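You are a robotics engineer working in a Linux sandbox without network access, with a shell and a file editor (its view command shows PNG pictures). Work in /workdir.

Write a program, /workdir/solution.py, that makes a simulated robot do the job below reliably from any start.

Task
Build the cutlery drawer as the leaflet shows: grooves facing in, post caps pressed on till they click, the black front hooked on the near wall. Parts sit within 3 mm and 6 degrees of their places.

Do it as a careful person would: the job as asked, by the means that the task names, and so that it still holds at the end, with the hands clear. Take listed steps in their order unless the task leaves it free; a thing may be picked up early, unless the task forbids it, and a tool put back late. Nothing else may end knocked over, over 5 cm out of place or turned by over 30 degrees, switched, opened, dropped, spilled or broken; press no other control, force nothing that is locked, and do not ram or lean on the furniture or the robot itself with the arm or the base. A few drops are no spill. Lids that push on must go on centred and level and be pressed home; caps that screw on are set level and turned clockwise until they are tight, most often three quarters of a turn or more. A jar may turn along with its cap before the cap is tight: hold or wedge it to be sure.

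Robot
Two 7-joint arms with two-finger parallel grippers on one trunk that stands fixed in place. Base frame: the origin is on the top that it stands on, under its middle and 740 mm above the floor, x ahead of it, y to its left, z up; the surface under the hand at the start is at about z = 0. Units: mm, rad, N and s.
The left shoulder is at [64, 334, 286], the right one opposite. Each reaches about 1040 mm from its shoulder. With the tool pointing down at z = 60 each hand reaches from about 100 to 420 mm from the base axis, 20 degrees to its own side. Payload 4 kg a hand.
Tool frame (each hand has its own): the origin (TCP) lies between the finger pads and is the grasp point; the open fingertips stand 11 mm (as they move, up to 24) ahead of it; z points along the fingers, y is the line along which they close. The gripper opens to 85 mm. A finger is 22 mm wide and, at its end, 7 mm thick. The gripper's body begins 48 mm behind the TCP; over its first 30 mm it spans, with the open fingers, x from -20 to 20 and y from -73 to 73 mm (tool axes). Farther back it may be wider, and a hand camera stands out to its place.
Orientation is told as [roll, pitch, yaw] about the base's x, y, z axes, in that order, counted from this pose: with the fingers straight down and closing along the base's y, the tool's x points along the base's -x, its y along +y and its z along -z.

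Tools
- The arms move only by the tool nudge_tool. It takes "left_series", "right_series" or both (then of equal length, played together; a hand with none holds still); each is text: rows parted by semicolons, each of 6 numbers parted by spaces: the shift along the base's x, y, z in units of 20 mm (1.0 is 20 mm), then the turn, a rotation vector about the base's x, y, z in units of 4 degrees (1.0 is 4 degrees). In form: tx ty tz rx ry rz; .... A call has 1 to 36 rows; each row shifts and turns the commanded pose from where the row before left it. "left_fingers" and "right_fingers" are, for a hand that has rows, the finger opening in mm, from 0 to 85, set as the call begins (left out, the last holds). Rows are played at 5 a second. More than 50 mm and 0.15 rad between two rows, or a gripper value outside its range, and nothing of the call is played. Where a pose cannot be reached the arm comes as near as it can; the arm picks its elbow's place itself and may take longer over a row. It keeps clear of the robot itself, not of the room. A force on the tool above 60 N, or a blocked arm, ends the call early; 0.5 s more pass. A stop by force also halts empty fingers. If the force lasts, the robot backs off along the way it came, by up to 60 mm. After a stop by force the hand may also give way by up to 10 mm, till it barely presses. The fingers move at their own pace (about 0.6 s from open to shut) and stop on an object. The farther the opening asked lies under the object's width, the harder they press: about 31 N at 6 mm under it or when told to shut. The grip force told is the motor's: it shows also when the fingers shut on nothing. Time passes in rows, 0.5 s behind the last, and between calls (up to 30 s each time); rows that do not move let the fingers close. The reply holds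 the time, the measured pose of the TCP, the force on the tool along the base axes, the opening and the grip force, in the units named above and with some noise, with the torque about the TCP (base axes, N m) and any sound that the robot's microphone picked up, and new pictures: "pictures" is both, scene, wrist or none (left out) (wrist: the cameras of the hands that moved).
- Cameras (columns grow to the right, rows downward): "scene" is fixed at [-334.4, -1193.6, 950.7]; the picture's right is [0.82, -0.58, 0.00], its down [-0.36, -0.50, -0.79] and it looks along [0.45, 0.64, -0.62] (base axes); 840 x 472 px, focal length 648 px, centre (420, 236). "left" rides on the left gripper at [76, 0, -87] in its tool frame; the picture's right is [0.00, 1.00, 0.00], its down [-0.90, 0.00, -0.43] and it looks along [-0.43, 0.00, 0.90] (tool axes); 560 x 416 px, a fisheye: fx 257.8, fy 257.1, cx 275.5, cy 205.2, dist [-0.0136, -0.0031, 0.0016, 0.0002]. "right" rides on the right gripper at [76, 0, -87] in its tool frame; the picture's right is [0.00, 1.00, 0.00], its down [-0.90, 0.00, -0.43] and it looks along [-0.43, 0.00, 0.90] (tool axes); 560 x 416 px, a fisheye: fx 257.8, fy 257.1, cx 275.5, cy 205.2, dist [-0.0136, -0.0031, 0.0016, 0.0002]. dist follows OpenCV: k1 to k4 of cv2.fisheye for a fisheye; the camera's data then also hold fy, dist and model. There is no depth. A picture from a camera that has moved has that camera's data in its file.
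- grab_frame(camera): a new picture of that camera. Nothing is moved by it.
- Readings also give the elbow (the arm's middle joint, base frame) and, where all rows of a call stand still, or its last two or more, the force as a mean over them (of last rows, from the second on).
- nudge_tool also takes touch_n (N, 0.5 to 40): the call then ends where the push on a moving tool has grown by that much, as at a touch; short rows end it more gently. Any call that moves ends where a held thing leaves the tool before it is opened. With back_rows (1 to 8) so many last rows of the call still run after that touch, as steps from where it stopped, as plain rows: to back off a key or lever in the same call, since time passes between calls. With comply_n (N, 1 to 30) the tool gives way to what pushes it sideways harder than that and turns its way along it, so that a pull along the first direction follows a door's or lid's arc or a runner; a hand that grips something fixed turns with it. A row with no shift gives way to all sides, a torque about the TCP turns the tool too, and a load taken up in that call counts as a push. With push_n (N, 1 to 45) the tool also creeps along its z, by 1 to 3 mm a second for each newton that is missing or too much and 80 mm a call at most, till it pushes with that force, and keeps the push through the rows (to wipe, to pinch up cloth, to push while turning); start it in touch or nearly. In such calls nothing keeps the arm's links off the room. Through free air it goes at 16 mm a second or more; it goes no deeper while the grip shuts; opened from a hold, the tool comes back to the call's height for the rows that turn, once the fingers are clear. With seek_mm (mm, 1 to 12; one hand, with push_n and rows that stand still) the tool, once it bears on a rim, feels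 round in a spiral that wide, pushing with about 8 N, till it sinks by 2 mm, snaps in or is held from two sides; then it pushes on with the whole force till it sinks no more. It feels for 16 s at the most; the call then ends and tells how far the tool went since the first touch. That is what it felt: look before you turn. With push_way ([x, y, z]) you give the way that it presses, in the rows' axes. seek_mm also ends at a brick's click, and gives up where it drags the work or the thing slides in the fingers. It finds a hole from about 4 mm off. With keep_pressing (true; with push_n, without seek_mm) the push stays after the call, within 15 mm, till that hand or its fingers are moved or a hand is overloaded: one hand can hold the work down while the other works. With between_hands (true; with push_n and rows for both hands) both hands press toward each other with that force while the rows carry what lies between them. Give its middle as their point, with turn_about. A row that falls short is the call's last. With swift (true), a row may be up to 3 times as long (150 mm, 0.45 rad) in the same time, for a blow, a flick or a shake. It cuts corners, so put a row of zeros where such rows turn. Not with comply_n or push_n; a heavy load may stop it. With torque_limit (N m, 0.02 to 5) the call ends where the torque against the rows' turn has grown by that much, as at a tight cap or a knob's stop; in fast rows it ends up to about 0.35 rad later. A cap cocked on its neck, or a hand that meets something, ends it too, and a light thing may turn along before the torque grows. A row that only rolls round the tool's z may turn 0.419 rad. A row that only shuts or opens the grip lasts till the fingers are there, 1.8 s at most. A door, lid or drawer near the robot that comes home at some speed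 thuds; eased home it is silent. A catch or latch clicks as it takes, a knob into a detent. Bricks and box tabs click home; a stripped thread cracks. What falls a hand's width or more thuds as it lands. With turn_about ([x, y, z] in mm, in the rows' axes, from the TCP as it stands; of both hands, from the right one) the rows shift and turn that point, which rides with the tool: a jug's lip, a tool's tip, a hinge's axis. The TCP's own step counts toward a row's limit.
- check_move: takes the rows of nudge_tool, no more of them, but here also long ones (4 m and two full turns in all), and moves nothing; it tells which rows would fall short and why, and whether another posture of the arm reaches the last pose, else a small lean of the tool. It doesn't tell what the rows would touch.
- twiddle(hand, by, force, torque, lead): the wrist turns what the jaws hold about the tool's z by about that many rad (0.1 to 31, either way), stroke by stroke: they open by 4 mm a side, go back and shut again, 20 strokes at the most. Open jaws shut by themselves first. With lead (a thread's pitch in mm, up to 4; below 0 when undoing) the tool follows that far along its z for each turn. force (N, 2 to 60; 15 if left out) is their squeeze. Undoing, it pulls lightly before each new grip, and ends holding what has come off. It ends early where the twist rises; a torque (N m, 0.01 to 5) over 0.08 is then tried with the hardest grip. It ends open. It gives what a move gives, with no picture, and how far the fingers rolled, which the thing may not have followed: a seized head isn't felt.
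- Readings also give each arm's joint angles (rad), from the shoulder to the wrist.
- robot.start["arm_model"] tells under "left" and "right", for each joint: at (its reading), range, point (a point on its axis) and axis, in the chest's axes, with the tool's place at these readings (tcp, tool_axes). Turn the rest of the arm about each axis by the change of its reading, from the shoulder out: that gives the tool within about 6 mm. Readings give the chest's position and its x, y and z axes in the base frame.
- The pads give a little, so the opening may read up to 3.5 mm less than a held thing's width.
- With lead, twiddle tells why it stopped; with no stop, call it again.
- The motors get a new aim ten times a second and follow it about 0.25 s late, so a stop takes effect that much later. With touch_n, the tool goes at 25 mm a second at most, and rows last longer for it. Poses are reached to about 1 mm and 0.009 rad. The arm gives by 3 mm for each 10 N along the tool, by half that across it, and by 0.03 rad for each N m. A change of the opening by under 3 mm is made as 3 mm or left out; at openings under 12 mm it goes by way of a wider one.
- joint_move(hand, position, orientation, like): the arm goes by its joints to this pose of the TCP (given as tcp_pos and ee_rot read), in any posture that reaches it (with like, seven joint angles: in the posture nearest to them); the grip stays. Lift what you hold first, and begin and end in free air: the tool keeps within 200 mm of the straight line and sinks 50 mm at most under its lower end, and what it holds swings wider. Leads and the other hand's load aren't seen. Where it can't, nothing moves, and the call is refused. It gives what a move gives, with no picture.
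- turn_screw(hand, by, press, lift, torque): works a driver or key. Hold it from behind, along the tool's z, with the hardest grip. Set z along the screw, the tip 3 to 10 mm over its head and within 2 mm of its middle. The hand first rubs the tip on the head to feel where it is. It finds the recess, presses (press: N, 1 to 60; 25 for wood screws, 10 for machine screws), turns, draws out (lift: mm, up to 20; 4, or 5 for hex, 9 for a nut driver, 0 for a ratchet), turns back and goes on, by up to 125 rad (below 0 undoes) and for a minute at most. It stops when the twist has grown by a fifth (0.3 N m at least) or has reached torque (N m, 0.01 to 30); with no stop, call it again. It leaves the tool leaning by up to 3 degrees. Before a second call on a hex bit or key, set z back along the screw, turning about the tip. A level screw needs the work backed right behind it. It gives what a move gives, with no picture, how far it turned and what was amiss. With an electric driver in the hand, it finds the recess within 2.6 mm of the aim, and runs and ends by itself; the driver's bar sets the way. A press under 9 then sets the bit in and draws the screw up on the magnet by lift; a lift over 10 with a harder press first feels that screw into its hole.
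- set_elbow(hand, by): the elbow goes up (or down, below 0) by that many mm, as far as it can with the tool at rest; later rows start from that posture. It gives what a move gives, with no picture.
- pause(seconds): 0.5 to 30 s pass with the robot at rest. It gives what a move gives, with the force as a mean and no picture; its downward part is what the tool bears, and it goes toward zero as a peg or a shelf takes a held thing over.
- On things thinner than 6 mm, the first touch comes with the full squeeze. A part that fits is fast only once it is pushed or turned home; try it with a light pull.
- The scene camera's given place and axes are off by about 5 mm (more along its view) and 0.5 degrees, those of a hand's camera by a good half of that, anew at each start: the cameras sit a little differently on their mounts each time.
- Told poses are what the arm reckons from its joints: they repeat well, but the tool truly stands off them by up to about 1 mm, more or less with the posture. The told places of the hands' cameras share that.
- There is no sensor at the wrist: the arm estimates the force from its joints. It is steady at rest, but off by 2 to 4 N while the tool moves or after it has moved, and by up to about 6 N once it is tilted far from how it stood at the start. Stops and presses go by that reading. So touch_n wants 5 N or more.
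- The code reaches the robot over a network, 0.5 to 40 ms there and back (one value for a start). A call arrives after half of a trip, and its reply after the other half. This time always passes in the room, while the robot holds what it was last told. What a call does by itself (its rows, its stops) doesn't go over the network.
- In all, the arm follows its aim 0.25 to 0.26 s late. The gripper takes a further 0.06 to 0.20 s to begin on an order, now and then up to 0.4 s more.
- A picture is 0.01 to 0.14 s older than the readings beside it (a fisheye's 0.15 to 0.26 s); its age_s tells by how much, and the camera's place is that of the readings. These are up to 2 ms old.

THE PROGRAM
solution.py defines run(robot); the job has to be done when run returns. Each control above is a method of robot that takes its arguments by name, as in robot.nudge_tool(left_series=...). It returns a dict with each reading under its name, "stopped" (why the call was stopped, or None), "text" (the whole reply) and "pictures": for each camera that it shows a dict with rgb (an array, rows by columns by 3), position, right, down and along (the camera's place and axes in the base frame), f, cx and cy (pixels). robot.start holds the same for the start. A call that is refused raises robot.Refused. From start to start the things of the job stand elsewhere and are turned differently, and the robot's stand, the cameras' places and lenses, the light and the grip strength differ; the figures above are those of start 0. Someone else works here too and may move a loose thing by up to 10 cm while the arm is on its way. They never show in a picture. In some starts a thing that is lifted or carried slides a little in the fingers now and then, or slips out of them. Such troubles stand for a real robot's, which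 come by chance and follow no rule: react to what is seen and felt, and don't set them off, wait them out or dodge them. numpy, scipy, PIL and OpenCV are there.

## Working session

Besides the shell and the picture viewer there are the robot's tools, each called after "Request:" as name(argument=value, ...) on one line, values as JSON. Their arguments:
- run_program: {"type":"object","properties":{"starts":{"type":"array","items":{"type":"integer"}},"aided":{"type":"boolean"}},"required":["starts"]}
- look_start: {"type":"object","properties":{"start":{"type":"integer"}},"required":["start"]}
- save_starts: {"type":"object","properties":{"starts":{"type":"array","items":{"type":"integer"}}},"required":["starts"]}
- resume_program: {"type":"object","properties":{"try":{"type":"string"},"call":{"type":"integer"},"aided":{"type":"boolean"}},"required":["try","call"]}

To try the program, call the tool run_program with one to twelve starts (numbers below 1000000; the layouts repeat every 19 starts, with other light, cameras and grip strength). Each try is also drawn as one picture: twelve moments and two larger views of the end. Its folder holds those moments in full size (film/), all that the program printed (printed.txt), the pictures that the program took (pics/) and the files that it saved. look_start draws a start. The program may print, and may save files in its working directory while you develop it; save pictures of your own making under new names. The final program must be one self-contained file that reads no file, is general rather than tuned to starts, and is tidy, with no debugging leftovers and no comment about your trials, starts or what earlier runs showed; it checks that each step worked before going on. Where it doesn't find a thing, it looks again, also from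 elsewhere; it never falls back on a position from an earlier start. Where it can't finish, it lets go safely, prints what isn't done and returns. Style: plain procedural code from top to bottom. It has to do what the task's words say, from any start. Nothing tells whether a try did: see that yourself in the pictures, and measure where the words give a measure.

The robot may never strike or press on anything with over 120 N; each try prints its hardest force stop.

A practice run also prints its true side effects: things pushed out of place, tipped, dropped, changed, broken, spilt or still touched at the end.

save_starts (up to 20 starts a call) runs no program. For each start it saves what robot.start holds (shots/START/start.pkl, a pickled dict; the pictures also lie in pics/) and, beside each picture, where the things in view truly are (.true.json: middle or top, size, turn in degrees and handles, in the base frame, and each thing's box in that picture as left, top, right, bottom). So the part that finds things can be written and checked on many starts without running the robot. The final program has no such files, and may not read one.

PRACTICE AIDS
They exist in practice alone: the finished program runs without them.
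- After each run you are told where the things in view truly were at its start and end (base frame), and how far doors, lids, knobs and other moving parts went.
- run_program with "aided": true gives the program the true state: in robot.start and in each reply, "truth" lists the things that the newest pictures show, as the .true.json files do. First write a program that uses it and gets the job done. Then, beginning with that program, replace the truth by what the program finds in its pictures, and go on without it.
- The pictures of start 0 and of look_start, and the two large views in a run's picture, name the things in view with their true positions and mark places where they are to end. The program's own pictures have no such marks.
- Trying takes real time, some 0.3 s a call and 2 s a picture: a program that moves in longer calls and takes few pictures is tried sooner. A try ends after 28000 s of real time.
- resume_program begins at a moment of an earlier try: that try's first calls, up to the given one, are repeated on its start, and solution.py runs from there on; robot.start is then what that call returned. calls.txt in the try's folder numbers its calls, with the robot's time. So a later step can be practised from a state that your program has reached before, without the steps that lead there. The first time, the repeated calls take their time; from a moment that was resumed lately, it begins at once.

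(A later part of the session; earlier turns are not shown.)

Request:
run_program(starts=[107,108,110,111,113,115,116,117,118,119,120,121], aided=true)

```text
start 107: the program ran to its end; ended at 1842 s after 929 calls; force stops 0; side effects: none; picture: runs/024_start107/film.png
truly, at the start (base frame, mm): long drawer wall middle [340.0, 495.0, 34.0], turned -90.0 degrees; short drawer wall middle [310.0, -30.0, 34.0], turned 180.0 degrees; drawer bin middle [464.0, -142.0, 28.0], turned -84.0 degrees; long drawer wall middle [394.0, 460.0, 34.0], turned -90.0 degrees; short drawer wall middle [310.0, -74.0, 34.0], turned 180.0 degrees; drawer bin middle [448.0, -282.0, 28.0], turned -180.0 degrees; long divider middle [450.0, 495.0, 25.0], turned -90.0 degrees; cross divider middle [310.0, -118.0, 25.0], turned 0.0 degrees; cross divider middle [310.0, -162.0, 25.0], turned 0.0 degrees; cross divider middle [310.0, -206.0, 25.0], turned 0.0 degrees; hook-on drawer front middle [262.0, 495.0, 44.0], turned -90.0 degrees; post cap middle [161.0, 238.0, 8.0], turned -84.0 degrees; post cap middle [239.0, 241.0, 8.0], turned 156.0 degrees; post cap middle [189.0, 178.0, 8.0], turned -96.0 degrees; post cap middle [213.0, 37.0, 8.0], turned -101.0 degrees; side sprayer middle [473.0, 800.0, 73.0], turned -90.0 degrees
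truly, at the end (base frame, mm): long drawer wall middle [299.0, 171.0, 42.0], turned 90.0 degrees; short drawer wall middle [389.0, 39.0, 42.0], turned 180.0 degrees; drawer bin middle [345.0, 202.0, 40.0], turned -90.0 degrees; long drawer wall middle [480.0, 169.0, 42.0], turned -90.0 degrees; short drawer wall middle [390.0, 300.0, 42.0], turned 0.0 degrees; drawer bin middle [434.0, 138.0, 40.0], turned -90.0 degrees; long divider middle [389.0, 170.0, 33.0], turned -90.0 degrees; cross divider middle [389.0, 106.0, 33.0], turned -1.0 degrees; cross divider middle [389.0, 234.0, 33.0], turned -1.0 degrees; cross divider middle [389.0, 170.0, 33.0], turned 0.0 degrees; hook-on drawer front middle [275.0, 170.0, 47.0], turned -90.0 degrees; post cap middle [300.0, 40.0, 80.0], turned -114.0 degrees; post cap middle [480.0, 40.0, 80.0], turned 125.0 degrees; post cap middle [300.0, 300.0, 80.0], turned 57.0 degrees; post cap middle [480.0, 300.0, 80.0], turned -42.0 degrees; side sprayer middle [473.0, 800.0, 73.0], turned -90.0 degrees
The drawer is built.

start 108: the program ran to its end; ended at 896 s after 459 calls; force stops 0; side effects: none; picture: runs/024_start108/film.png
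truly, at the start (base frame, mm): long drawer wall middle [340.0, 495.0, 34.0], turned -90.0 degrees; short drawer wall middle [310.0, -30.0, 34.0], turned 180.0 degrees; drawer bin middle [462.0, -76.0, 28.0], turned 19.0 degrees; long drawer wall middle [395.0, 495.0, 34.0], turned -90.0 degrees; short drawer wall middle [310.0, -74.0, 34.0], turned 180.0 degrees; drawer bin middle [346.0, -304.0, 28.0], turned 165.0 degrees; long divider middle [450.0, 495.0, 25.0], turned -90.0 degrees; cross divider middle [310.0, -118.0, 25.0], turned 0.0 degrees; cross divider middle [310.0, -162.0, 25.0], turned 0.0 degrees; cross divider middle [310.0, -206.0, 25.0], turned 0.0 degrees; hook-on drawer front middle [262.0, 495.0, 44.0], turned -90.0 degrees; post cap middle [192.0, 260.0, 8.0], turned -90.0 degrees; post cap middle [171.0, 165.0, 8.0], turned -93.0 degrees; post cap middle [242.0, 152.0, 8.0], turned -122.0 degrees; post cap middle [260.0, 219.0, 8.0], turned -4.0 degrees; drawer bottom middle [390.0, 170.0, 40.0], turned -90.0 degrees
truly, at the end (base frame, mm): long drawer wall middle [299.0, 170.0, 42.0], turned 90.0 degrees; short drawer wall middle [390.0, 39.0, 42.0], turned -180.0 degrees; drawer bin middle [346.0, 201.0, 40.0], turned 90.0 degrees; long drawer wall middle [480.0, 170.0, 42.0], turned -90.0 degrees; short drawer wall middle [390.0, 300.0, 42.0], turned 0.0 degrees; drawer bin middle [435.0, 138.0, 40.0], turned -90.0 degrees; long divider middle [390.0, 170.0, 33.0], turned -90.0 degrees; cross divider middle [390.0, 170.0, 33.0], turned 0.0 degrees; cross divider middle [390.0, 106.0, 33.0], turned 0.0 degrees; cross divider middle [390.0, 234.0, 33.0], turned 0.0 degrees; hook-on drawer front middle [276.0, 169.0, 47.0], turned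 -90.0 degrees; post cap middle [300.0, 40.0, 80.0], turned -119.0 degrees; post cap middle [300.0, 300.0, 80.0], turned -151.0 degrees; post cap middle [480.0, 300.0, 80.0], turned -92.0 degrees; post cap middle [480.0, 40.0, 80.0], turned -34.0 degrees; side sprayer middle [473.0, 800.0, 73.0], turned -90.0 degrees
The drawer is built.

start 110: the program ran to its end; ended at 917 s after 461 calls; force stops 0; side effects: none; picture: runs/024_start110/film.png
truly, at the start (base frame, mm): long drawer wall middle [289.0, 77.0, 34.0], turned -89.0 degrees; short drawer wall middle [260.0, -480.0, 34.0], turned 180.0 degrees; drawer bin middle [399.0, -510.0, 28.0], turned 11.0 degrees; long drawer wall middle [345.0, 45.0, 34.0], turned -90.0 degrees; short drawer wall middle [260.0, -524.0, 34.0], turned 180.0 degrees; drawer bin middle [256.0, -790.0, 28.0], turned 1.0 degrees; long divider middle [400.0, 45.0, 25.0], turned -90.0 degrees; cross divider middle [260.0, -568.0, 25.0], turned 0.0 degrees; cross divider middle [260.0, -612.0, 25.0], turned 0.0 degrees; cross divider middle [260.0, -656.0, 25.0], turned 0.0 degrees; hook-on drawer front middle [212.0, 45.0, 44.0], turned -90.0 degrees; post cap middle [125.0, -190.0, 8.0], turned 103.0 degrees; post cap middle [199.0, -155.0, 8.0], turned 52.0 degrees; post cap middle [189.0, -210.0, 8.0], turned -100.0 degrees; post cap middle [167.0, -315.0, 8.0], turned -95.0 degrees; drawer leaflet middle [573.0, 3.0, 133.0], turned -95.0 degrees
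truly, at the end (base frame, mm): long drawer wall middle [430.0, -280.0, 42.0], turned -90.0 degrees; short drawer wall middle [341.0, -150.0, 42.0], turned 0.0 degrees; drawer bin middle [296.0, -248.0, 40.0], turned 90.0 degrees; long drawer wall middle [249.0, -279.0, 42.0], turned 90.0 degrees; short drawer wall middle [338.0, -410.0, 42.0], turned 180.0 degrees; drawer bin middle [384.0, -311.0, 40.0], turned 90.0 degrees; long divider middle [339.0, -280.0, 33.0], turned -91.0 degrees; cross divider middle [339.0, -344.0, 33.0], turned -1.0 degrees; cross divider middle [339.0, -279.0, 33.0], turned 0.0 degrees; cross divider middle [340.0, -216.0, 33.0], turned -1.0 degrees; hook-on drawer front middle [226.0, -280.0, 47.0], turned -90.0 degrees; post cap middle [249.0, -410.0, 80.0], turned 13.0 degrees; post cap middle [429.0, -411.0, 80.0], turned -4.0 degrees; post cap middle [251.0, -150.0, 80.0], turned -102.0 degrees; post cap middle [431.0, -151.0, 80.0], turned -36.0 degrees; light leaflet middle [576.0, 565.0, 133.0], turned 90.0 degrees
The drawer is built.

start 111: the program ran to its end; ended at 960 s after 487 calls; force stops 0; side effects: none; picture: runs/024_start111/film.png
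truly, at the start (base frame, mm): long drawer wall middle [340.0, 495.0, 34.0], turned -90.0 degrees; short drawer wall middle [310.0, -30.0, 34.0], turned 180.0 degrees; drawer bin middle [465.0, -97.0, 28.0], turned 104.0 degrees; long drawer wall middle [505.0, 517.0, 30.0], turned -89.0 degrees; short drawer wall middle [310.0, -74.0, 34.0], turned 180.0 degrees; drawer bin middle [448.0, -201.0, 28.0], turned 11.0 degrees; long divider middle [450.0, 495.0, 25.0], turned -90.0 degrees; cross divider middle [310.0, -118.0, 25.0], turned 0.0 degrees; cross divider middle [310.0, -162.0, 25.0], turned 0.0 degrees; cross divider middle [310.0, -206.0, 25.0], turned 0.0 degrees; hook-on drawer front middle [262.0, 495.0, 44.0], turned -90.0 degrees; post cap middle [172.0, 246.0, 8.0], turned 3.0 degrees; post cap middle [167.0, 183.0, 8.0], turned -116.0 degrees; post cap middle [198.0, 130.0, 8.0], turned -112.0 degrees; post cap middle [257.0, 29.0, 8.0], turned 84.0 degrees; drawer leaflet middle [647.0, 396.0, 133.0], turned -89.0 degrees
truly, at the end (base frame, mm): long drawer wall middle [299.0, 170.0, 42.0], turned 90.0 degrees; short drawer wall middle [389.0, 40.0, 42.0], turned -180.0 degrees; drawer bin middle [346.0, 203.0, 40.0], turned 90.0 degrees; long drawer wall middle [480.0, 169.0, 42.0], turned -90.0 degrees; short drawer wall middle [389.0, 301.0, 42.0], turned 0.0 degrees; drawer bin middle [435.0, 138.0, 40.0], turned 90.0 degrees; long divider middle [389.0, 170.0, 33.0], turned -90.0 degrees; cross divider middle [389.0, 170.0, 33.0], turned 0.0 degrees; cross divider middle [389.0, 234.0, 33.0], turned 0.0 degrees; cross divider middle [389.0, 106.0, 33.0], turned 0.0 degrees; hook-on drawer front middle [276.0, 170.0, 48.0], turned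 -90.0 degrees; post cap middle [300.0, 40.0, 80.0], turned -28.0 degrees; post cap middle [299.0, 300.0, 80.0], turned 152.0 degrees; post cap middle [480.0, 41.0, 80.0], turned -142.0 degrees; post cap middle [479.0, 301.0, 80.0], turned 141.0 degrees; side sprayer middle [473.0, 800.0, 73.0], turned -90.0 degrees
The drawer is built.

start 113: the program ran to its end; ended at 1034 s after 523 calls; force stops 0; side effects: none; picture: runs/024_start113/film.png
truly, at the start (base frame, mm): long drawer wall middle [290.0, 45.0, 34.0], turned -90.0 degrees; short drawer wall middle [260.0, -480.0, 34.0], turned 180.0 degrees; drawer bin middle [414.0, -518.0, 28.0], turned 13.0 degrees; long drawer wall middle [345.0, 45.0, 34.0], turned -90.0 degrees; short drawer wall middle [260.0, -524.0, 34.0], turned 180.0 degrees; drawer bin middle [408.0, -734.0, 28.0], turned -149.0 degrees; long divider middle [400.0, 45.0, 25.0], turned -90.0 degrees; cross divider middle [260.0, -568.0, 25.0], turned 0.0 degrees; cross divider middle [260.0, -612.0, 25.0], turned 0.0 degrees; cross divider middle [260.0, -656.0, 25.0], turned 0.0 degrees; hook-on drawer front middle [212.0, 45.0, 44.0], turned -90.0 degrees; post cap middle [154.0, -163.0, 8.0], turned -162.0 degrees; post cap middle [202.0, -158.0, 8.0], turned -86.0 degrees; post cap middle [162.0, -265.0, 8.0], turned 36.0 degrees; post cap middle [150.0, -328.0, 8.0], turned -76.0 degrees; drawer leaflet middle [584.0, -20.0, 133.0], turned -90.0 degrees
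truly, at the end (base frame, mm): long drawer wall middle [430.0, -281.0, 42.0], turned -90.0 degrees; short drawer wall middle [339.0, -410.0, 42.0], turned -180.0 degrees; drawer bin middle [296.0, -249.0, 40.0], turned 90.0 degrees; long drawer wall middle [249.0, -281.0, 42.0], turned 90.0 degrees; short drawer wall middle [340.0, -150.0, 42.0], turned 0.0 degrees; drawer bin middle [384.0, -313.0, 40.0], turned -90.0 degrees; long divider middle [339.0, -281.0, 33.0], turned -90.0 degrees; cross divider middle [339.0, -217.0, 33.0], turned 0.0 degrees; cross divider middle [339.0, -345.0, 33.0], turned 0.0 degrees; cross divider middle [339.0, -280.0, 33.0], turned 0.0 degrees; hook-on drawer front middle [225.0, -280.0, 47.0], turned -90.0 degrees; post cap middle [249.0, -410.0, 80.0], turned 137.0 degrees; post cap middle [429.0, -410.0, 80.0], turned -139.0 degrees; post cap middle [249.0, -150.0, 80.0], turned 35.0 degrees; post cap middle [429.0, -150.0, 80.0], turned -17.0 degrees; light leaflet middle [576.0, 565.0, 133.0], turned 90.0 degrees
The drawer is built.

start 115: the program ran to its end; ended at 896 s after 451 calls; force stops 0; side effects: none; picture: runs/024_start115/film.png
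truly, at the start (base frame, mm): long drawer wall middle [340.0, 495.0, 34.0], turned -90.0 degrees; short drawer wall middle [310.0, -30.0, 34.0], turned 180.0 degrees; drawer bin middle [274.0, -301.0, 28.0], turned 138.0 degrees; long drawer wall middle [395.0, 495.0, 34.0], turned -90.0 degrees; short drawer wall middle [310.0, -74.0, 34.0], turned 180.0 degrees; drawer bin middle [441.0, -243.0, 28.0], turned 180.0 degrees; long divider middle [450.0, 495.0, 25.0], turned -90.0 degrees; cross divider middle [310.0, -118.0, 25.0], turned 0.0 degrees; cross divider middle [310.0, -162.0, 25.0], turned 0.0 degrees; cross divider middle [310.0, -206.0, 25.0], turned 0.0 degrees; hook-on drawer front middle [262.0, 495.0, 44.0], turned -90.0 degrees; post cap middle [219.0, 272.0, 8.0], turned -124.0 degrees; post cap middle [186.0, 219.0, 8.0], turned -121.0 degrees; post cap middle [162.0, 147.0, 8.0], turned 109.0 degrees; post cap middle [223.0, 170.0, 8.0], turned 23.0 degrees; drawer leaflet middle [623.0, 412.0, 133.0], turned -94.0 degrees
truly, at the end (base frame, mm): long drawer wall middle [299.0, 171.0, 42.0], turned 90.0 degrees; short drawer wall middle [389.0, 40.0, 42.0], turned 180.0 degrees; drawer bin middle [346.0, 203.0, 40.0], turned 90.0 degrees; long drawer wall middle [480.0, 170.0, 42.0], turned -90.0 degrees; short drawer wall middle [391.0, 301.0, 42.0], turned 0.0 degrees; drawer bin middle [435.0, 139.0, 40.0], turned -90.0 degrees; long divider middle [390.0, 170.0, 33.0], turned -90.0 degrees; cross divider middle [390.0, 170.0, 33.0], turned 0.0 degrees; cross divider middle [389.0, 106.0, 33.0], turned 0.0 degrees; cross divider middle [391.0, 234.0, 33.0], turned 0.0 degrees; hook-on drawer front middle [276.0, 170.0, 48.0],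 turned -90.0 degrees; post cap middle [300.0, 41.0, 80.0], turned -154.0 degrees; post cap middle [300.0, 301.0, 80.0], turned -151.0 degrees; post cap middle [480.0, 301.0, 80.0], turned -134.0 degrees; post cap middle [480.0, 41.0, 80.0], turned -8.0 degrees; side sprayer middle [473.0, 800.0, 73.0], turned -90.0 degrees
The drawer is built.

start 116: the program ran to its end; ended at 994 s after 503 calls; force stops 0; side effects: none; picture: runs/024_start116/film.png
truly, at the start (base frame, mm): long drawer wall middle [290.0, 45.0, 34.0], turned -90.0 degrees; short drawer wall middle [260.0, -480.0, 34.0], turned 180.0 degrees; drawer bin middle [282.0, -768.0, 28.0], turned 160.0 degrees; long drawer wall middle [345.0, 45.0, 34.0], turned -90.0 degrees; short drawer wall middle [260.0, -524.0, 34.0], turned 180.0 degrees; drawer bin middle [400.0, -728.0, 28.0], turned -41.0 degrees; long divider middle [400.0, 45.0, 25.0], turned -90.0 degrees; cross divider middle [260.0, -568.0, 25.0], turned 0.0 degrees; cross divider middle [260.0, -612.0, 25.0], turned 0.0 degrees; cross divider middle [260.0, -656.0, 25.0], turned 0.0 degrees; hook-on drawer front middle [212.0, 45.0, 44.0], turned -90.0 degrees; post cap middle [152.0, -160.0, 8.0], turned -87.0 degrees; post cap middle [164.0, -234.0, 8.0], turned -113.0 degrees; post cap middle [121.0, -265.0, 8.0], turned -90.0 degrees; post cap middle [186.0, -358.0, 8.0], turned -61.0 degrees; drawer leaflet middle [568.0, 23.0, 133.0], turned -91.0 degrees
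truly, at the end (base frame, mm): long drawer wall middle [431.0, -281.0, 42.0], turned -90.0 degrees; short drawer wall middle [340.0, -411.0, 42.0], turned -180.0 degrees; drawer bin middle [296.0, -249.0, 40.0], turned -90.0 degrees; long drawer wall middle [250.0, -281.0, 42.0], turned 90.0 degrees; short drawer wall middle [341.0, -150.0, 42.0], turned 0.0 degrees; drawer bin middle [385.0, -313.0, 40.0], turned -90.0 degrees; long divider middle [340.0, -281.0, 33.0], turned -90.0 degrees; cross divider middle [340.0, -281.0, 33.0], turned 0.0 degrees; cross divider middle [340.0, -217.0, 33.0], turned 0.0 degrees; cross divider middle [340.0, -345.0, 33.0], turned 0.0 degrees; hook-on drawer front middle [226.0, -282.0, 47.0], turned -90.0 degrees; post cap middle [251.0, -410.0, 80.0], turned -178.0 degrees; post cap middle [431.0, -410.0, 80.0], turned 95.0 degrees; post cap middle [430.0, -150.0, 80.0], turned -61.0 degrees; post cap middle [250.0, -150.0, 80.0], turned -41.0 degrees; gooseneck spout middle [425.0, 489.0, 95.0], turned 0.0 degrees
The drawer is built.

start 117: the program ran to its end; ended at 929 s after 463 calls; force stops 0; side effects: none; picture: runs/024_start117/film.png
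truly, at the start (base frame, mm): long drawer wall middle [290.0, 45.0, 34.0], turned -90.0 degrees; short drawer wall middle [260.0, -480.0, 34.0], turned 180.0 degrees; drawer bin middle [424.0, -491.0, 28.0], turned -11.0 degrees; long drawer wall middle [345.0, 45.0, 34.0], turned -90.0 degrees; short drawer wall middle [260.0, -524.0, 34.0], turned 180.0 degrees; drawer bin middle [386.0, -774.0, 28.0], turned -27.0 degrees; long divider middle [400.0, 45.0, 25.0], turned -90.0 degrees; cross divider middle [260.0, -568.0, 25.0], turned 0.0 degrees; cross divider middle [260.0, -612.0, 25.0], turned 0.0 degrees; cross divider middle [260.0, -656.0, 25.0], turned 0.0 degrees; hook-on drawer front middle [212.0, 45.0, 44.0], turned -90.0 degrees; post cap middle [108.0, -201.0, 8.0], turned -162.0 degrees; post cap middle [195.0, -216.0, 8.0], turned -79.0 degrees; post cap middle [146.0, -303.0, 8.0], turned -84.0 degrees; post cap middle [162.0, -416.0, 8.0], turned -121.0 degrees; drawer leaflet middle [569.0, -70.0, 133.0], turned -94.0 degrees
truly, at the end (base frame, mm): long drawer wall middle [431.0, -280.0, 42.0], turned -90.0 degrees; short drawer wall middle [340.0, -410.0, 42.0], turned 180.0 degrees; drawer bin middle [297.0, -248.0, 40.0], turned 90.0 degrees; long drawer wall middle [250.0, -279.0, 42.0], turned 90.0 degrees; short drawer wall middle [341.0, -149.0, 42.0], turned 0.0 degrees; drawer bin middle [385.0, -311.0, 40.0], turned -90.0 degrees; long divider middle [341.0, -280.0, 33.0], turned -90.0 degrees; cross divider middle [342.0, -216.0, 33.0], turned 0.0 degrees; cross divider middle [341.0, -280.0, 33.0], turned 0.0 degrees; cross divider middle [341.0, -344.0, 33.0], turned 0.0 degrees; hook-on drawer front middle [227.0,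 -281.0, 48.0], turned -90.0 degrees; post cap middle [251.0, -409.0, 80.0], turned 108.0 degrees; post cap middle [251.0, -149.0, 80.0], turned -80.0 degrees; post cap middle [431.0, -149.0, 80.0], turned -24.0 degrees; post cap middle [431.0, -409.0, 80.0], turned -152.0 degrees; gooseneck spout middle [425.0, 489.0, 95.0], turned 0.0 degrees
The drawer is built.

start 118: the program ran to its end; ended at 902 s after 458 calls; force stops 0; side effects: none; picture: runs/024_start118/film.png
truly, at the start (base frame, mm): long drawer wall middle [340.0, 495.0, 34.0], turned -90.0 degrees; short drawer wall middle [310.0, -30.0, 34.0], turned 180.0 degrees; drawer bin middle [442.0, -95.0, 28.0], turned -1.0 degrees; long drawer wall middle [395.0, 495.0, 34.0], turned -90.0 degrees; short drawer wall middle [310.0, -74.0, 34.0], turned 180.0 degrees; drawer bin middle [153.0, -211.0, 28.0], turned -90.0 degrees; long divider middle [450.0, 495.0, 25.0], turned -90.0 degrees; cross divider middle [310.0, -118.0, 25.0], turned 0.0 degrees; cross divider middle [310.0, -162.0, 25.0], turned 0.0 degrees; cross divider middle [310.0, -206.0, 25.0], turned 0.0 degrees; hook-on drawer front middle [262.0, 495.0, 44.0], turned -90.0 degrees; post cap middle [226.0, 284.0, 8.0], turned -103.0 degrees; post cap middle [186.0, 221.0, 8.0], turned -55.0 degrees; post cap middle [260.0, 53.0, 8.0], turned -96.0 degrees; post cap middle [154.0, 131.0, 8.0], turned -96.0 degrees; side sprayer middle [473.0, 800.0, 73.0], turned -90.0 degrees
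truly, at the end (base frame, mm): long drawer wall middle [299.0, 171.0, 42.0], turned 90.0 degrees; short drawer wall middle [389.0, 40.0, 42.0], turned 180.0 degrees; drawer bin middle [347.0, 202.0, 40.0], turned 90.0 degrees; long drawer wall middle [480.0, 170.0, 42.0], turned -90.0 degrees; short drawer wall middle [391.0, 301.0, 42.0], turned 0.0 degrees; drawer bin middle [434.0, 139.0, 40.0], turned -90.0 degrees; long divider middle [390.0, 171.0, 33.0], turned -91.0 degrees; cross divider middle [390.0, 171.0, 33.0], turned 0.0 degrees; cross divider middle [391.0, 234.0, 33.0], turned 0.0 degrees; cross divider middle [390.0, 106.0, 33.0], turned 0.0 degrees; hook-on drawer front middle [276.0, 170.0, 48.0], turned -90.0 degrees; post cap middle [479.0, 40.0, 80.0], turned -134.0 degrees; post cap middle [299.0, 41.0, 80.0], turned -81.0 degrees; post cap middle [481.0, 300.0, 80.0], turned -7.0 degrees; post cap middle [301.0, 301.0, 80.0], turned -156.0 degrees; side sprayer middle [473.0, 800.0, 73.0], turned -90.0 degrees
The drawer is built.

start 119: the program ran to its end; ended at 901 s after 459 calls; force stops 0; side effects: none; picture: runs/024_start119/film.png
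truly, at the start (base frame, mm): long drawer wall middle [290.0, 545.0, 34.0], turned -90.0 degrees; short drawer wall middle [260.0, 20.0, 34.0], turned 180.0 degrees; drawer bin middle [14.0, 123.0, 28.0], turned -39.0 degrees; long drawer wall middle [345.0, 545.0, 34.0], turned -90.0 degrees; short drawer wall middle [260.0, -24.0, 34.0], turned 180.0 degrees; drawer bin middle [415.0, -135.0, 28.0], turned -157.0 degrees; long divider middle [400.0, 545.0, 25.0], turned -90.0 degrees; cross divider middle [260.0, -68.0, 25.0], turned 0.0 degrees; cross divider middle [260.0, -112.0, 25.0], turned 0.0 degrees; cross divider middle [260.0, -156.0, 25.0], turned 0.0 degrees; hook-on drawer front middle [212.0, 545.0, 44.0], turned -90.0 degrees; post cap middle [194.0, 288.0, 8.0], turned -56.0 degrees; post cap middle [122.0, 232.0, 8.0], turned -64.0 degrees; post cap middle [192.0, 204.0, 8.0], turned -114.0 degrees; post cap middle [132.0, 178.0, 8.0], turned 116.0 degrees; drawer leaflet middle [591.0, 460.0, 133.0], turned -90.0 degrees
truly, at the end (base frame, mm): long drawer wall middle [250.0, 218.0, 42.0], turned 90.0 degrees; short drawer wall middle [340.0, 89.0, 42.0], turned -180.0 degrees; drawer bin middle [297.0, 250.0, 40.0], turned -90.0 degrees; long drawer wall middle [431.0, 218.0, 42.0], turned -90.0 degrees; short drawer wall middle [340.0, 349.0, 42.0], turned 0.0 degrees; drawer bin middle [385.0, 186.0, 40.0], turned -90.0 degrees; long divider middle [340.0, 218.0, 33.0], turned -90.0 degrees; cross divider middle [340.0, 218.0, 33.0], turned 0.0 degrees; cross divider middle [340.0, 282.0, 33.0], turned 0.0 degrees; cross divider middle [340.0, 154.0, 33.0], turned 0.0 degrees; hook-on drawer front middle [226.0, 219.0, 47.0], turned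 -90.0 degrees; post cap middle [430.0, 89.0, 80.0], turned -86.0 degrees; post cap middle [250.0, 349.0, 80.0], turned -93.0 degrees; post cap middle [250.0, 89.0, 80.0], turned -115.0 degrees; post cap middle [430.0, 349.0, 80.0], turned -125.0 degrees; side sprayer middle [423.0, 850.0, 73.0], turned -90.0 degrees
The drawer is built.

start 120: the program ran to its end; ended at 875 s after 434 calls; force stops 0; side effects: none; picture: runs/024_start120/film.png
truly, at the start (base frame, mm): long drawer wall middle [340.0, 495.0, 34.0], turned -90.0 degrees; short drawer wall middle [310.0, -30.0, 34.0], turned 180.0 degrees; drawer bin middle [290.0, -308.0, 28.0], turned -108.0 degrees; long drawer wall middle [395.0, 495.0, 34.0], turned -90.0 degrees; short drawer wall middle [310.0, -74.0, 34.0], turned 180.0 degrees; drawer bin middle [455.0, -91.0, 28.0], turned 21.0 degrees; long divider middle [450.0, 495.0, 25.0], turned -90.0 degrees; cross divider middle [310.0, -118.0, 25.0], turned 0.0 degrees; cross divider middle [310.0, -162.0, 25.0], turned 0.0 degrees; cross divider middle [310.0, -206.0, 25.0], turned 0.0 degrees; hook-on drawer front middle [262.0, 495.0, 44.0], turned -90.0 degrees; post cap middle [225.0, 283.0, 8.0], turned -93.0 degrees; post cap middle [200.0, 222.0, 8.0], turned -83.0 degrees; post cap middle [261.0, 240.0, 8.0], turned -92.0 degrees; post cap middle [164.0, 103.0, 8.0], turned -114.0 degrees; drawer leaflet middle [626.0, 472.0, 133.0], turned -93.0 degrees
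truly, at the end (base frame, mm): long drawer wall middle [299.0, 169.0, 42.0], turned 90.0 degrees; short drawer wall middle [389.0, 40.0, 42.0], turned 180.0 degrees; drawer bin middle [434.0, 137.0, 40.0], turned -90.0 degrees; long drawer wall middle [480.0, 169.0, 42.0], turned -90.0 degrees; short drawer wall middle [391.0, 300.0, 42.0], turned 0.0 degrees; drawer bin middle [346.0, 201.0, 40.0], turned 90.0 degrees; long divider middle [390.0, 169.0, 33.0], turned -90.0 degrees; cross divider middle [390.0, 170.0, 33.0], turned 0.0 degrees; cross divider middle [390.0, 233.0, 33.0], turned 0.0 degrees; cross divider middle [389.0, 105.0, 33.0], turned 0.0 degrees; hook-on drawer front middle [276.0, 170.0, 48.0], turned -90.0 degrees; post cap middle [480.0, 40.0, 80.0], turned -124.0 degrees; post cap middle [300.0, 300.0, 80.0], turned -114.0 degrees; post cap middle [300.0, 40.0, 80.0], turned -92.0 degrees; post cap middle [480.0, 300.0, 80.0], turned -115.0 degrees; side sprayer middle [473.0, 800.0, 73.0], turned -90.0 degrees
The drawer is built.

start 121: the program ran to its end; ended at 917 s after 461 calls; force stops 0; side effects: none; picture: runs/024_start121/film.png
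truly, at the start (base frame, mm): long drawer wall middle [290.0, 45.0, 34.0], turned -90.0 degrees; short drawer wall middle [260.0, -480.0, 34.0], turned 180.0 degrees; drawer bin middle [416.0, -493.0, 28.0], turned -174.0 degrees; long drawer wall middle [345.0, 45.0, 34.0], turned -90.0 degrees; short drawer wall middle [260.0, -524.0, 34.0], turned 180.0 degrees; drawer bin middle [323.0, -748.0, 28.0], turned -81.0 degrees; long divider middle [400.0, 45.0, 25.0], turned -90.0 degrees; cross divider middle [260.0, -568.0, 25.0], turned 0.0 degrees; cross divider middle [260.0, -612.0, 25.0], turned 0.0 degrees; cross divider middle [260.0, -656.0, 25.0], turned 0.0 degrees; hook-on drawer front middle [212.0, 45.0, 44.0], turned -90.0 degrees; post cap middle [145.0, -170.0, 8.0], turned -56.0 degrees; post cap middle [162.0, -232.0, 8.0], turned -77.0 degrees; post cap middle [108.0, -254.0, 8.0], turned 173.0 degrees; post cap middle [185.0, -336.0, 8.0], turned -95.0 degrees; drawer leaflet middle [576.0, -10.0, 133.0], turned -95.0 degrees
truly, at the end (base frame, mm): long drawer wall middle [431.0, -279.0, 42.0], turned -90.0 degrees; short drawer wall middle [339.0, -150.0, 42.0], turned 0.0 degrees; drawer bin middle [296.0, -248.0, 40.0], turned -90.0 degrees; long drawer wall middle [250.0, -279.0, 42.0], turned 90.0 degrees; short drawer wall middle [341.0, -410.0, 42.0], turned -180.0 degrees; drawer bin middle [386.0, -311.0, 40.0], turned -90.0 degrees; long divider middle [340.0, -280.0, 33.0], turned -90.0 degrees; cross divider middle [340.0, -344.0, 33.0], turned 0.0 degrees; cross divider middle [340.0, -279.0, 33.0], turned 0.0 degrees; cross divider middle [340.0, -216.0, 33.0], turned 0.0 degrees; hook-on drawer front middle [227.0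, -280.0, 48.0], turned -90.0 degrees; post cap middle [431.0, -409.0, 80.0], turned 155.0 degrees; post cap middle [250.0, -150.0, 80.0], turned -77.0 degrees; post cap middle [251.0, -410.0, 80.0], turned 83.0 degrees; post cap middle [430.0, -149.0, 80.0], turned -63.0 degrees; gooseneck spout middle [425.0, 489.0, 95.0], turned 0.0 degrees
The drawer is built.
```

```bash
cd /workdir && python dev/ev2.py 024_start 2>&1 | cut -c1-260 | head -120; grep -h -E "# (unwind|unwound|!felt|!LEFT)" runs/024_start*/log.txt | cut -c1-200
```

```text
--- 024_start107
11 pc t703: !LEFT 5 6.28 !felt False 0.58 
   v73 L pc[480 40 80] (3 -5 84) s0.83 
   v77 L pc[482 43 85] (-0 84 6) s0.47 
   v81 L pc[364 -221 11] (-7 21 -67) s0.11 
   v85 L pc[360 -222 3] (-83 0 -7) s0.2 
   v89 L pc[480 41 80] (1 -3 86) s0.86 
   v93 L pc[480 42 80] (-4 -15 75) s0.82 T d[0 1 -1] t0 z73-88 <<pc is not found where it was lost>>
13 pc t1121: <<no hand can take pc straight to its place>> 
   v117 L pc[411 308 8] (-10 -2 79) s0.14 
   v121 L pc[441 312 31] (-71 0 19) s0.75 
   v125 L pc[333 304 8] (-85 0 -5) s0.67 
   v129 L pc[317 317 37] (-80 1 10) s0.58 
   v133 L pc[288 166 25] (-84 0 -6) s0.62 
   v137 L pc[290 159 18] (-49 19 -35) s0.27 T d[-190 -140 -62] t0 z72-87 <<pc is not found where it was lost>> 
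   v148 L pc[483 35 96] (-4 -1 86) s0.9 
   v152 L pc[484 36 95] (-2 -0 88) s0.81 
   v160 L pc[484 36 95] (1 -3 87) s0.84 
   v164 L pc[483 36 95] (-5 -2 85) s0.9 
   v168 L pc[360 -220 9] (1 -68 22) s0.28 
   v172 L pc[357 -219 17] (27 60 -11) s0.12 
   v176 L pc[498 52 51] (36 54 -0) s0.52 
   v180 L pc[484 36 94] (-1 6 84) s0.81 T d[1 0 0] t0 z87-102 <<no hand can stand the fallen pc up>> 
   v184 L pc[483 36 94] (-1 -5 85) s0.88 
   v188 L pc[486 36 96] (16 -70 11) s0.63 
   v196 L pc[483 35 95] (2 -4 85) s0.84 
   v200 L pc[484 36 93] (-5 -2 85) s0.89 
   v204 L pc[477 18 12] (-84 0 -6) s0.81 
   v208 L pc[484 36 94] (0 -5 85) s0.85 
   v212 L pc[359 -222 10] (-89 -0 -1) s0.34 
   v216 L pc[362 -220 7] (-8 -23 -66) s-0.1 T d[-122 -256 -88] t0 z87-102 R:pc r24 sd-0 
   v220 L pc[468 -286 6] (-1 7 83) s1.11 T d[0 0 -1] t0 z0-15
--- 024_start108
12 pc t754: !LEFT 2 5.97 !felt True 0.96
--- 024_start110
12 pc t778: !LEFT 6 8.93 !felt True 0.53
--- 024_start111
12 pc t737: !LEFT 2 2.02 !felt True 1.16
13 pc t784: <<no hand can take pc straight to its place>> 
   v76 L pc[258 28 6] (15 2 75) s0.92 
   v80 L pc[257 28 5] (4 5 83) s0.99 T d[0 -1 -3] t0 z0-15
--- 024_start113
3 sw t298: <<sw does not go into its place>> sd3
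5 cd t466: <<cd has slid in the fingers>> sd1
12 pc t899: !LEFT 2 5.33 !felt True 1.1
--- 024_start115
11 pc t712: !LEFT 5 1.32 !felt True 0.83
--- 024_start116
11 pc t737: <<pc is not in the fingers>> 
   v72 L pc[170 -302 8] (2 5 85) s1.18 T d[-1 -1 0] t0 z0-15
12 pc t854: !LEFT 6 8.63 !felt True 1.48
--- 024_start117
10 pc t685: !LEFT 0 1.44 !felt True 0.93
--- 024_start118
12 pc t757: !LEFT 2 5.11 !felt True 0.42
--- 024_start119
13 pc t764: !LEFT 3 1.09 !felt True 0.3
--- 024_start120
11 pc t689: !LEFT 5 6.25 !felt True 1.17
--- 024_start121
11 pc t721: !LEFT 1 1.17 !felt True 1.05
# !LEFT 5 6.28
# !felt False 0.58
# !LEFT 2 5.97
# !felt True 0.96
# !LEFT 6 8.93
# !felt True 0.53
# !LEFT 2 2.02
# !felt True 1.16
# unwind [2.464, -0.253, -2.606, 1.356, -0.126, 1.567, -0.003] [ 275. -675.  381.] False
# unwind [2.471, -0.255, -2.597, 1.356, -0.129, 1.566, 0.002] [ 275. -675.  380.] False
# unwind [2.482, -0.253, -2.583, 1.358, -0.133, 1.566, 0.005] [ 275. -675.  381.] False
# !LEFT 2 5.33
# !felt True 1.1
# !LEFT 5 1.32
# !felt True 0.83
# !LEFT 6 8.63
# !felt True 1.48
# !LEFT 0 1.44
# !felt True 0.93
# !LEFT 2 5.11
# !felt True 0.42
# !LEFT 3 1.09
# !felt True 0.3
# unwind [1.553, -0.253, 2.45, 1.389, 0.155, 1.557, -0.283] [274. 675. 381.] True
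# unwind [1.625, -0.241, 2.55, 1.389, 0.131, 1.55, -0.26] [275. 675. 380.] False
# unwound [-0.929, 0.215, 0.117, 1.379, -0.024, 1.545, -0.157] [ 0.13  0.06 -0.2  -0.    0.    0.  ]
# !LEFT 5 6.25
# !felt True 1.17
# !LEFT 1 1.17
# !felt True 1.05
```

```bash
cd /workdir && grep -n -B12 -A6 "!felt False" runs/024_start107/log.txt | cut -c1-330
```

```text
494-  738.1 r 13 to [481.2  40.4 100.2] err [-0.3  0.1  5.3] [ 0.  -0.1 -0.2] F [1.1, -0.3, 0.8] M [0.3, 0.1, -0.18] w 23.7 E 1 J 0.7 0.8 0.0 1.4 -0.0 1.0 -2.0 {'touch_n': 6} ['stopped in row 13 (right hand): the force on the tool changed by as much as was asked']
495-# !LEFT 5 6.28
496-  739.5 r 3 to [480.9  40.5 105.5] err [ 0.1  0.  -0.1] [0. 0. 0.] F [1.5, -0.2, 0.4] M [0.37, 0.06, -0.19] w 31.8 E 1 J 0.7 0.8 0.0 1.4 -0.0 1.0 -2.0  
497-# TROUBLE dropped on purpose
498-# LOST [480.  41.  86.]
499-  740.8 r 3 to [481.   40.5 105.4] err [0. 0. 0.] [0. 0. 0.] F [1.7, 0.0, 0.3] M [0.33, 0.11, -0.18] w 40.0 E 1 J 0.7 0.8 0.0 1.4 -0.0 1.0 -2.0  
500-  742.1 r 4 to [480.9  40.6 150.4] err [0.2 0.  0.1] [0. 0. 0.] F [0.3, -0.1, -1.9] M [0.26, -0.2, -0.24] w 40.0 E 1 J 0.7 0.7 0.0 1.3 -0.0 1.1 -2.0  
501-  745.4 r 10 to [ 419.3 -349.   244.9] err [ 0.5 -0.1 -0. ] [ 0.4  0.  -0.1] F [0.8, 0.6, -0.2] M [0.15, 0.11, -0.17] w 40.0 E 5 J 0.1 0.2 0.2 1.9 -0.0 1.1 -1.1  
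502-  747.7 r 9 to [ 275.3 -674.9  330. ] err [ 0.4 -0.5  0.4] [0.1 0.  0.1] F [1.8, 0.8, 0.1] M [-0.03, 0.27, 0.02] w 40.0 E 34 J -0.6 0.2 0.5 1.5 -0.1 1.4 -0.1  
503-  750.0 l 9 to [421.8 349.2 230.6] err [ 0.3 -0.9  0.4] [ 0.1  0.3 -0.1] F [0.0, -0.3, 1.7] M [-0.1, 0.09, 0.02] w 0.0 E 18 J -0.2 0.2 -0.2 1.9 0.0 1.1 -0.6  
504-  752.9 l 8 to [480.2  39.8 141.5] err [-0.4  0.8  0.7] [-0.1  0.2  0. ] F [-2.0, 0.2, -0.4] M [-0.13, -0.33, -0.02] w 0.0 E 58 J 0.4 0.7 -0.3 1.5 0.2 1.0 -0.8  
505-  757.0 l 18 to [480.2  39.8 107. ] err [0.2 0.9 5.1] [-0.1  0.2  0. ] F [-1.6, 2.3, 4.9] M [-0.33, -0.03, 0.08] w 0.0 E 58 J 0.4 0.7 -0.3 1.5 0.3 0.9 -0.8 {'touch_n': 7} 
506:# !felt False 0.58
507-  758.8 l 3 to [480.2  39.8 141.5] err [-0.   0.5  0.9] [-0.1  0.3  0. ] F [-0.2, 0.5, 0.1] M [-0.15, -0.11, 0.05] w 0.0 E 57 J 0.4 0.7 -0.3 1.5 0.2 1.0 -0.8  
508-  760.7 l 6 to [390.4 169.9 214. ] err [-0.9 -0.4 -0. ] [ 0.1  0.1 -0.1] F [0.7, 2.0, -0.1] M [-0.39, 0.16, -0.22] w 84.7 E 42 J 0.1 0.3 -0.4 1.9 0.1 1.0 -0.6  
509-  763.1 l 6 to [514.7  41.5 250. ] err [-0.4  0.5  0.9] [ 0.1  0.1 -0.1] F [-0.9, 1.9, -0.2] M [-0.41, -0.21, -0.06] w 84.7 E 57 J 0.4 0.6 -0.4 1.2 0.2 1.4 -0.7  
510-  view 66 look_round 
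511-  765.1 l 3 to [456.4  92.4 250. ] err [0.5 0.8 0.2] [-0.1  0.1  0.2] F [-0.3, -1.2, -0.5] M [0.09, -0.17, -0.06] w 84.7 E 44 J 0.3 0.4 -0.3 1.5 0.1 1.2 -1.0  
512-  view 67 look_round 
```

```bash
cd /workdir && grep -n -E "unwind|unwound" runs/024_start111/log.txt runs/024_start119/log.txt; grep -n -B22 -A6 -m1 "unwind" runs/024_start111/log.txt | cut -c1-250; grep -n -i -A2 "joint_move" runs/024_start111/calls.txt | cut -c1-400 | head -20
```

```text
runs/024_start111/log.txt:551:# unwind [2.464, -0.253, -2.606, 1.356, -0.126, 1.567, -0.003] [ 275. -675.  381.] False
runs/024_start111/log.txt:557:# unwind [2.471, -0.255, -2.597, 1.356, -0.129, 1.566, 0.002] [ 275. -675.  380.] False
runs/024_start111/log.txt:687:# unwind [2.482, -0.253, -2.583, 1.358, -0.133, 1.566, 0.005] [ 275. -675.  381.] False
runs/024_start119/log.txt:583:# unwind [1.553, -0.253, 2.45, 1.389, 0.155, 1.557, -0.283] [274. 675. 381.] True
runs/024_start119/log.txt:606:# unwind [1.625, -0.241, 2.55, 1.389, 0.131, 1.55, -0.26] [275. 675. 380.] False
runs/024_start119/log.txt:607:# unwound [-0.929, 0.215, 0.117, 1.379, -0.024, 1.545, -0.157] [ 0.13  0.06 -0.2  -0.    0.    0.  ]
529-# drawer [-0.2 -0.4  0. ] [ 0.    0.   -0.05] 1007 0.78 [ 0.   0.   0.4 -0.1 -0.3 -0.5  0.1 -0.2]
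530-# built [ 0.4 -0.1  0.6] [0. 0. 0.] 46 0.89
531-===== 13 post cap 784.5 cpu 49
532-# TROUBLE no hand can take the post cap straight to its place
533-  787.1 l 8 to [390.1 374.5 263.2] err [-0.1  0.2 -0.2] [ 0.2 -0.  -0.2] F [0.8, 0.2, -2.3] M [-0.06, 0.11, -0.06] w 85.3 E 3 J -0.1 0.1 0.0 1.9 0.0 1.1 -0.4  
534-  789.2 l 8 to [275.1 675.  330. ] err [-1.   1.   0.4] [-0.1  0.2 -0.1] F [1.2, -2.0, -1.2] M [0.37, 0.24, -0.18] w 85.3 E 31 J -0.7 0.2 0.5 1.5 -0.1 1.4 -0.1  
535-# elbow [-76. -36.  11.]
536-  793.8 r 11 to [ 360.3 -236.7  283.7] err [ 0.6 -0.6  0.4] [ 0.2  0.1 -0.3] F [-0.4, -0.7, -2.6] M [0.08, -0.25, 0.16] w 85.0 E 3 J 0.4 0.0 0.1 1.9 -0.0 1.2 -0.1  
537-  797.1 r 10 to [  71.9 -110.   250. ] err [ 1.1 -0.2 -0.6] [ 0.1  0.2 -0.1] F [1.0, 0.8, -1.2] M [-0.15, -0.06, 0.03] w 85.0 E 36 J 0.9 -0.2 -0.5 2.2 -0.1 1.1 -0.2  
538-  view 70 look_round 
539-  798.9 r 2 to [  26.  -136.9  250. ] err [ 0.8 -0.2  0.1] [-0.1  0.3 -0.2] F [0.6, 1.8, -1.2] M [-0.27, 0.21, -0.07] w 85.0 E 77 J 0.9 -0.3 -0.6 2.2 -0.2 1.1 -0.5  
540-  view 71 look_round 
541-  802.6 r 8 to [  68.1 -158.1  281. ] err [-0.6  0.2  0.4] [-0.2  0.1  0.1] F [1.9, 1.5, -2.0] M [-0.27, 0.11, 0.07] w 85.0 E 54 J 1.1 -0.3 -0.3 2.2 -0.1 1.3 0.5  
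542-  805.1 r 8 to [-235.2 -167.7  265.7] err [-1.1  0.5 -0.3] [-0.1 -0.1  0.1] F [1.9, 0.4, -1.2] M [-0.05, 0.21, 0.1] w 85.0 E 148 J 0.5 -0.4 -1.7 1.8 -0.4 1.3 -0.4  
543-# elbow [ 91. 114.  29.]
544-  809.3 r 7 to [  16.4 -136.5  250. ] err [-0.3  0.9  0.4] [-0.5  0.   0.2] F [0.0, 0.0, -1.5] M [-0.25, -0.07, -0.01] w 85.0 E 141 J -0.1 0.4 -2.1 2.2 0.3 1.2 0.3  
545-  view 72 look_round 
546-# elbow [-128.  -55.   19.]
547-  814.4 r 10 to [ -59.2 -434.9  291.6] err [ 0.2 -0.5  0. ] [ 0.2 -0.1  0.1] F [-0.8, 1.1, -1.0] M [-0.38, -0.1, 0.08] w 85.0 E 22 J 0.7 0.3 -3.1 2.2 0.0 1.3 -0.6  
548-  816.7 r 9 to [ -30.4 -676.6  280.2] err [-0.4 -1.1  0. ] [0.3 0.  0.4] F [-0.9, 2.8, -2.7] M [-0.5, 0.0, -0.02] w 85.0 E 50 J 1.7 -0.2 -2.6 1.8 -0.1 1.2 0.1  
549-  819.2 r 9 to [ 275.1 -675.   330. ] err [ 0.4  0.  -0.1] [ 0.   0.3 -0.1] F [0.1, 1.3, -1.3] M [-0.19, -0.09, -0.07] w 85.0 E 54 J 2.5 -0.3 -2.6 1.5 -0.1 1.4 0.0  
550-  820.3 r 3 to [ 275.1 -675.   380. ] err [ 0.1 -0.3  0.8] [-0.   0.1 -0.2] F [0.0, 1.5, -2.0] M [-0.32, -0.09, 0.08] w 85.0 E 51 J 2.5 -0.3 -2.6 1.4 -0.1 1.6 -0.0  
551:# unwind [2.464, -0.253, -2.606, 1.356, -0.126, 1.567, -0.003] [ 275. -675.  381.] False
552-  823.1 r 10 to [ 401.  -299.5  301.2] err [-18.7 -55.5  11.6] [0.3 0.1 8.2] F [-1.0, 0.3, -1.4] M [-0.21, -0.09, 0.04] w 85.0 E 18 J 3.1 -0.1 -3.0 1.8 -0.0 1.3 -1.8  
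553-  826.0 r 5 to [ 363.2 -411.9  312.8] err [-0.1 -0.4 -0.2] [ 0.1 -0.   0. ] F [1.4, 2.5, -0.7] M [-0.48, 0.24, 0.06] w 85.0 E 19 J 3.0 -0.0 -2.9 1.8 -0.0 1.3 -1.6 {'touch_n': 8} 
554-# colour [0.64 0.64 0.63 0.63 0.63 0.63] [253.  25.  14.] [ 67. -12. -19.]
555-  829.6 r 7 to [ 275.1 -675.   330. ] err [0.9 0.4 0.3] [-0.   0.1  0.1] F [0.1, 0.7, -2.4] M [-0.28, 0.05, 0.1] w 85.0 E 43 J 2.4 -0.3 -2.7 1.5 -0.1 1.4 -0.0  
556-  831.5 r 3 to [ 275.7 -674.8  380. ] err [-0.6 -0.4  0.3] [-0.   0.1  0.1] F [1.0, 1.5, -2.7] M [-0.44, 0.07, -0.1] w 85.0 E 52 J 2.5 -0.3 -2.6 1.4 -0.1 1.6 0.0  
557-# unwind [2.471, -0.255, -2.597, 1.356, -0.129, 1.566, 0.002] [ 275. -675.  380.] False
```

```bash
cd /workdir && ls runs/024_start111 | head; grep -n -i "joint" runs/024_start111/calls.txt | cut -c1-300 | head; grep -n -i "joint" runs/024_start119/calls.txt | cut -c1-300| head; sed -n 558,580p runs/024_start111/log.txt | cut -c1-250; sed -n 678,700p runs/024_start111/log.txt | cut -c1-250
```

```text
calls.txt
film
film.png
log.txt
pics
printed.txt
s00.pkl
s01.pkl
s02.pkl
s03.pkl
450:450 887.5 s joint_move
  834.6 l 9 to [405.  346.9 231.9] err [-0.4  1.1  0.3] [ 0.1  0.1 -0.2] F [-1.4, 1.5, -1.5] M [0.0, -0.14, -0.12] w 85.3 E 1 J 0.0 0.2 0.1 1.9 -0.0 1.0 -1.2  
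  837.0 l 9 to [287.6  39.8 136.1] err [-0.8  0.5  0.1] [ 0.3  0.2 -0.1] F [-0.9, 2.0, -1.4] M [-0.12, -0.12, -0.07] w 85.3 E 21 J 0.8 0.4 -0.1 2.0 0.1 0.8 -2.4  
  view 73 look_round 
  839.4 l 2 to [204.4  41.5 136.1] err [0.1 0.  0.5] [-0.  -0.1  0. ] F [1.5, -1.8, -1.5] M [0.35, 0.41, -0.02] w 85.3 E 26 J 0.9 0.3 -0.2 2.2 0.1 0.7 -2.4  
  view 74 look_round 
  842.8 l 11 to [216.3  24.2 136.2] err [ 0.8 -0.2 -0. ] [ 0.3 -0.1  0.2] F [-2.8, -0.2, -1.3] M [0.21, -0.24, -0.14] w 85.3 E 73 J 0.7 0.4 -0.6 2.1 0.3 0.8 -1.2  
  845.6 l 11 to [228.2   6.9 136.2] err [ 0.8 -0.2 -0.2] [-0.  -0.1  0. ] F [-1.7, -0.2, -1.6] M [-0.03, -0.11, -0.23] w 85.3 E 145 J 0.4 0.6 -0.9 2.0 0.6 0.9 -0.0  
# elbow [-131.  -53.   33.]
  849.7 l 10 to [239.   -8.8 136.1] err [ 1.5 -0.8  0.9] [-0.2 -0.  -0.3] F [-2.1, 1.1, -1.0] M [-0.1, -0.18, -0.01] w 85.3 E 131 J 0.5 0.6 -0.8 2.0 0.5 0.9 1.3  
  view 75 look_round 
# elbow [-118.  -51.   27.]
  854.6 l 8 to [302.3   9.5 136.1] err [ 0.1 -0.4 -0.4] [ 0.3 -0.   0.2] F [-0.3, 1.3, -1.4] M [-0.24, 0.06, -0.06] w 85.3 E 9 J 1.0 0.4 0.1 1.9 -0.1 0.8 1.1  
  view 76 look_round 
# colour [0.69 0.69 0.69 0.68 0.68 0.68] [256.  28.  13.] [ 57.  -7. -32.]
# colour [0.67 0.67 0.67 0.67 0.67 0.67] [258.  26.  10.] [-90.   0.  -0.]
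# fit [257.  30.  16.] [ 63. -10. -25.] 0.52 165 0.59 0.01 0.0 3.22 0.78
# fit [255.  30.  12.] [-56.  26.  20.] 0.52 182 0.6 0.1 0.0 -1.38 0.79
# fit [257.  30.  15.] [ 66.  -7. -22.] 0.47 162 0.62 0.01 0.0 2.77 0.75
# fit [255.  31.  13.] [-60.  25.  15.] 0.46 162 0.6 0.1 0.0 -0.66 0.74
# fit [258.  28.  10.] [ 28. -61.  -7.] 0.48 165 0.51 0.12 0.0 -1.22 0.71
# fit [259.  29.   7.] [-79.  -0.  11.] 0.57 185 0.47 0.13 0.0 -5.74 0.67
# fit [259.  29.   7.] [-77.  -1.  13.] 0.58 185 0.45 0.13 0.0 -6.41 0.65
# fit [259.  29.   7.] [-73.  -1.  17.] 0.55 170 0.45 0.1 0.0 -6.07 0.62
  951.9 l 3 to [277.6 169.9 139.6] err [0.4 0.3 0.7] [-0.  -0.1 -0. ] F [0.2, 0.7, -2.9] M [0.01, 0.15, -0.2] w 35.6 E 6 J 0.8 0.2 0.2 2.3 -0.0 0.7 -2.1  
  953.0 l 3 to [348.8 144.5 200. ] err [-0.6 -0.1 -0.5] [ 0.   0.3 -0.1] F [-1.2, -0.1, -2.2] M [0.01, -0.05, 0.03] w 85.3 E 9 J 0.7 0.2 0.2 2.0 -0.1 0.9 -2.1  
  view 87 look_over 
# drawer [-0.8  0.6  0.1] [ 0. -0. -0.] 1284 0.88 [-0.7 -0.2  0.1 -0.3 -0.6 -1.1 -0.   0.1]
# built [ 0.1 -0.1  0.1] [ 0.07  0.79 -0.11] 292 0.78
  956.3 l 8 to [397.9 423.7 264.9] err [0.2 1.1 0.1] [-0.1 -0.1  0. ] F [-0.8, -0.8, -2.1] M [0.23, -0.01, -0.07] w 85.3 E 19 J 0.1 0.2 0.5 1.8 -0.1 1.2 -1.0  
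  958.2 l 7 to [275.1 675.  330. ] err [-0.1  1.2 -0.3] [-0.2 -0.2 -0.1] F [-0.2, 0.6, 0.1] M [0.09, 0.17, -0.24] w 85.3 E 51 J -0.5 0.3 0.7 1.5 -0.2 1.4 0.0  
  959.2 r 2 to [ 275.1 -675.   330. ] err [ 0.1 -0.1  0.1] [0.1 0.1 0.1] F [0.9, 2.2, -1.0] M [-0.37, 0.12, 0.17] w 85.0 E 56 J 2.5 -0.3 -2.6 1.5 -0.1 1.4 0.0  
  960.1 r 2 to [ 275.1 -675.   380. ] err [-0.2  0.   1.2] [-0.2 -0.   0.1] F [0.0, 2.1, -2.6] M [-0.35, 0.13, -0.05] w 85.0 E 53 J 2.5 -0.3 -2.6 1.4 -0.1 1.6 0.0  
# unwind [2.482, -0.253, -2.583, 1.358, -0.133, 1.566, 0.005] [ 275. -675.  381.] False
```

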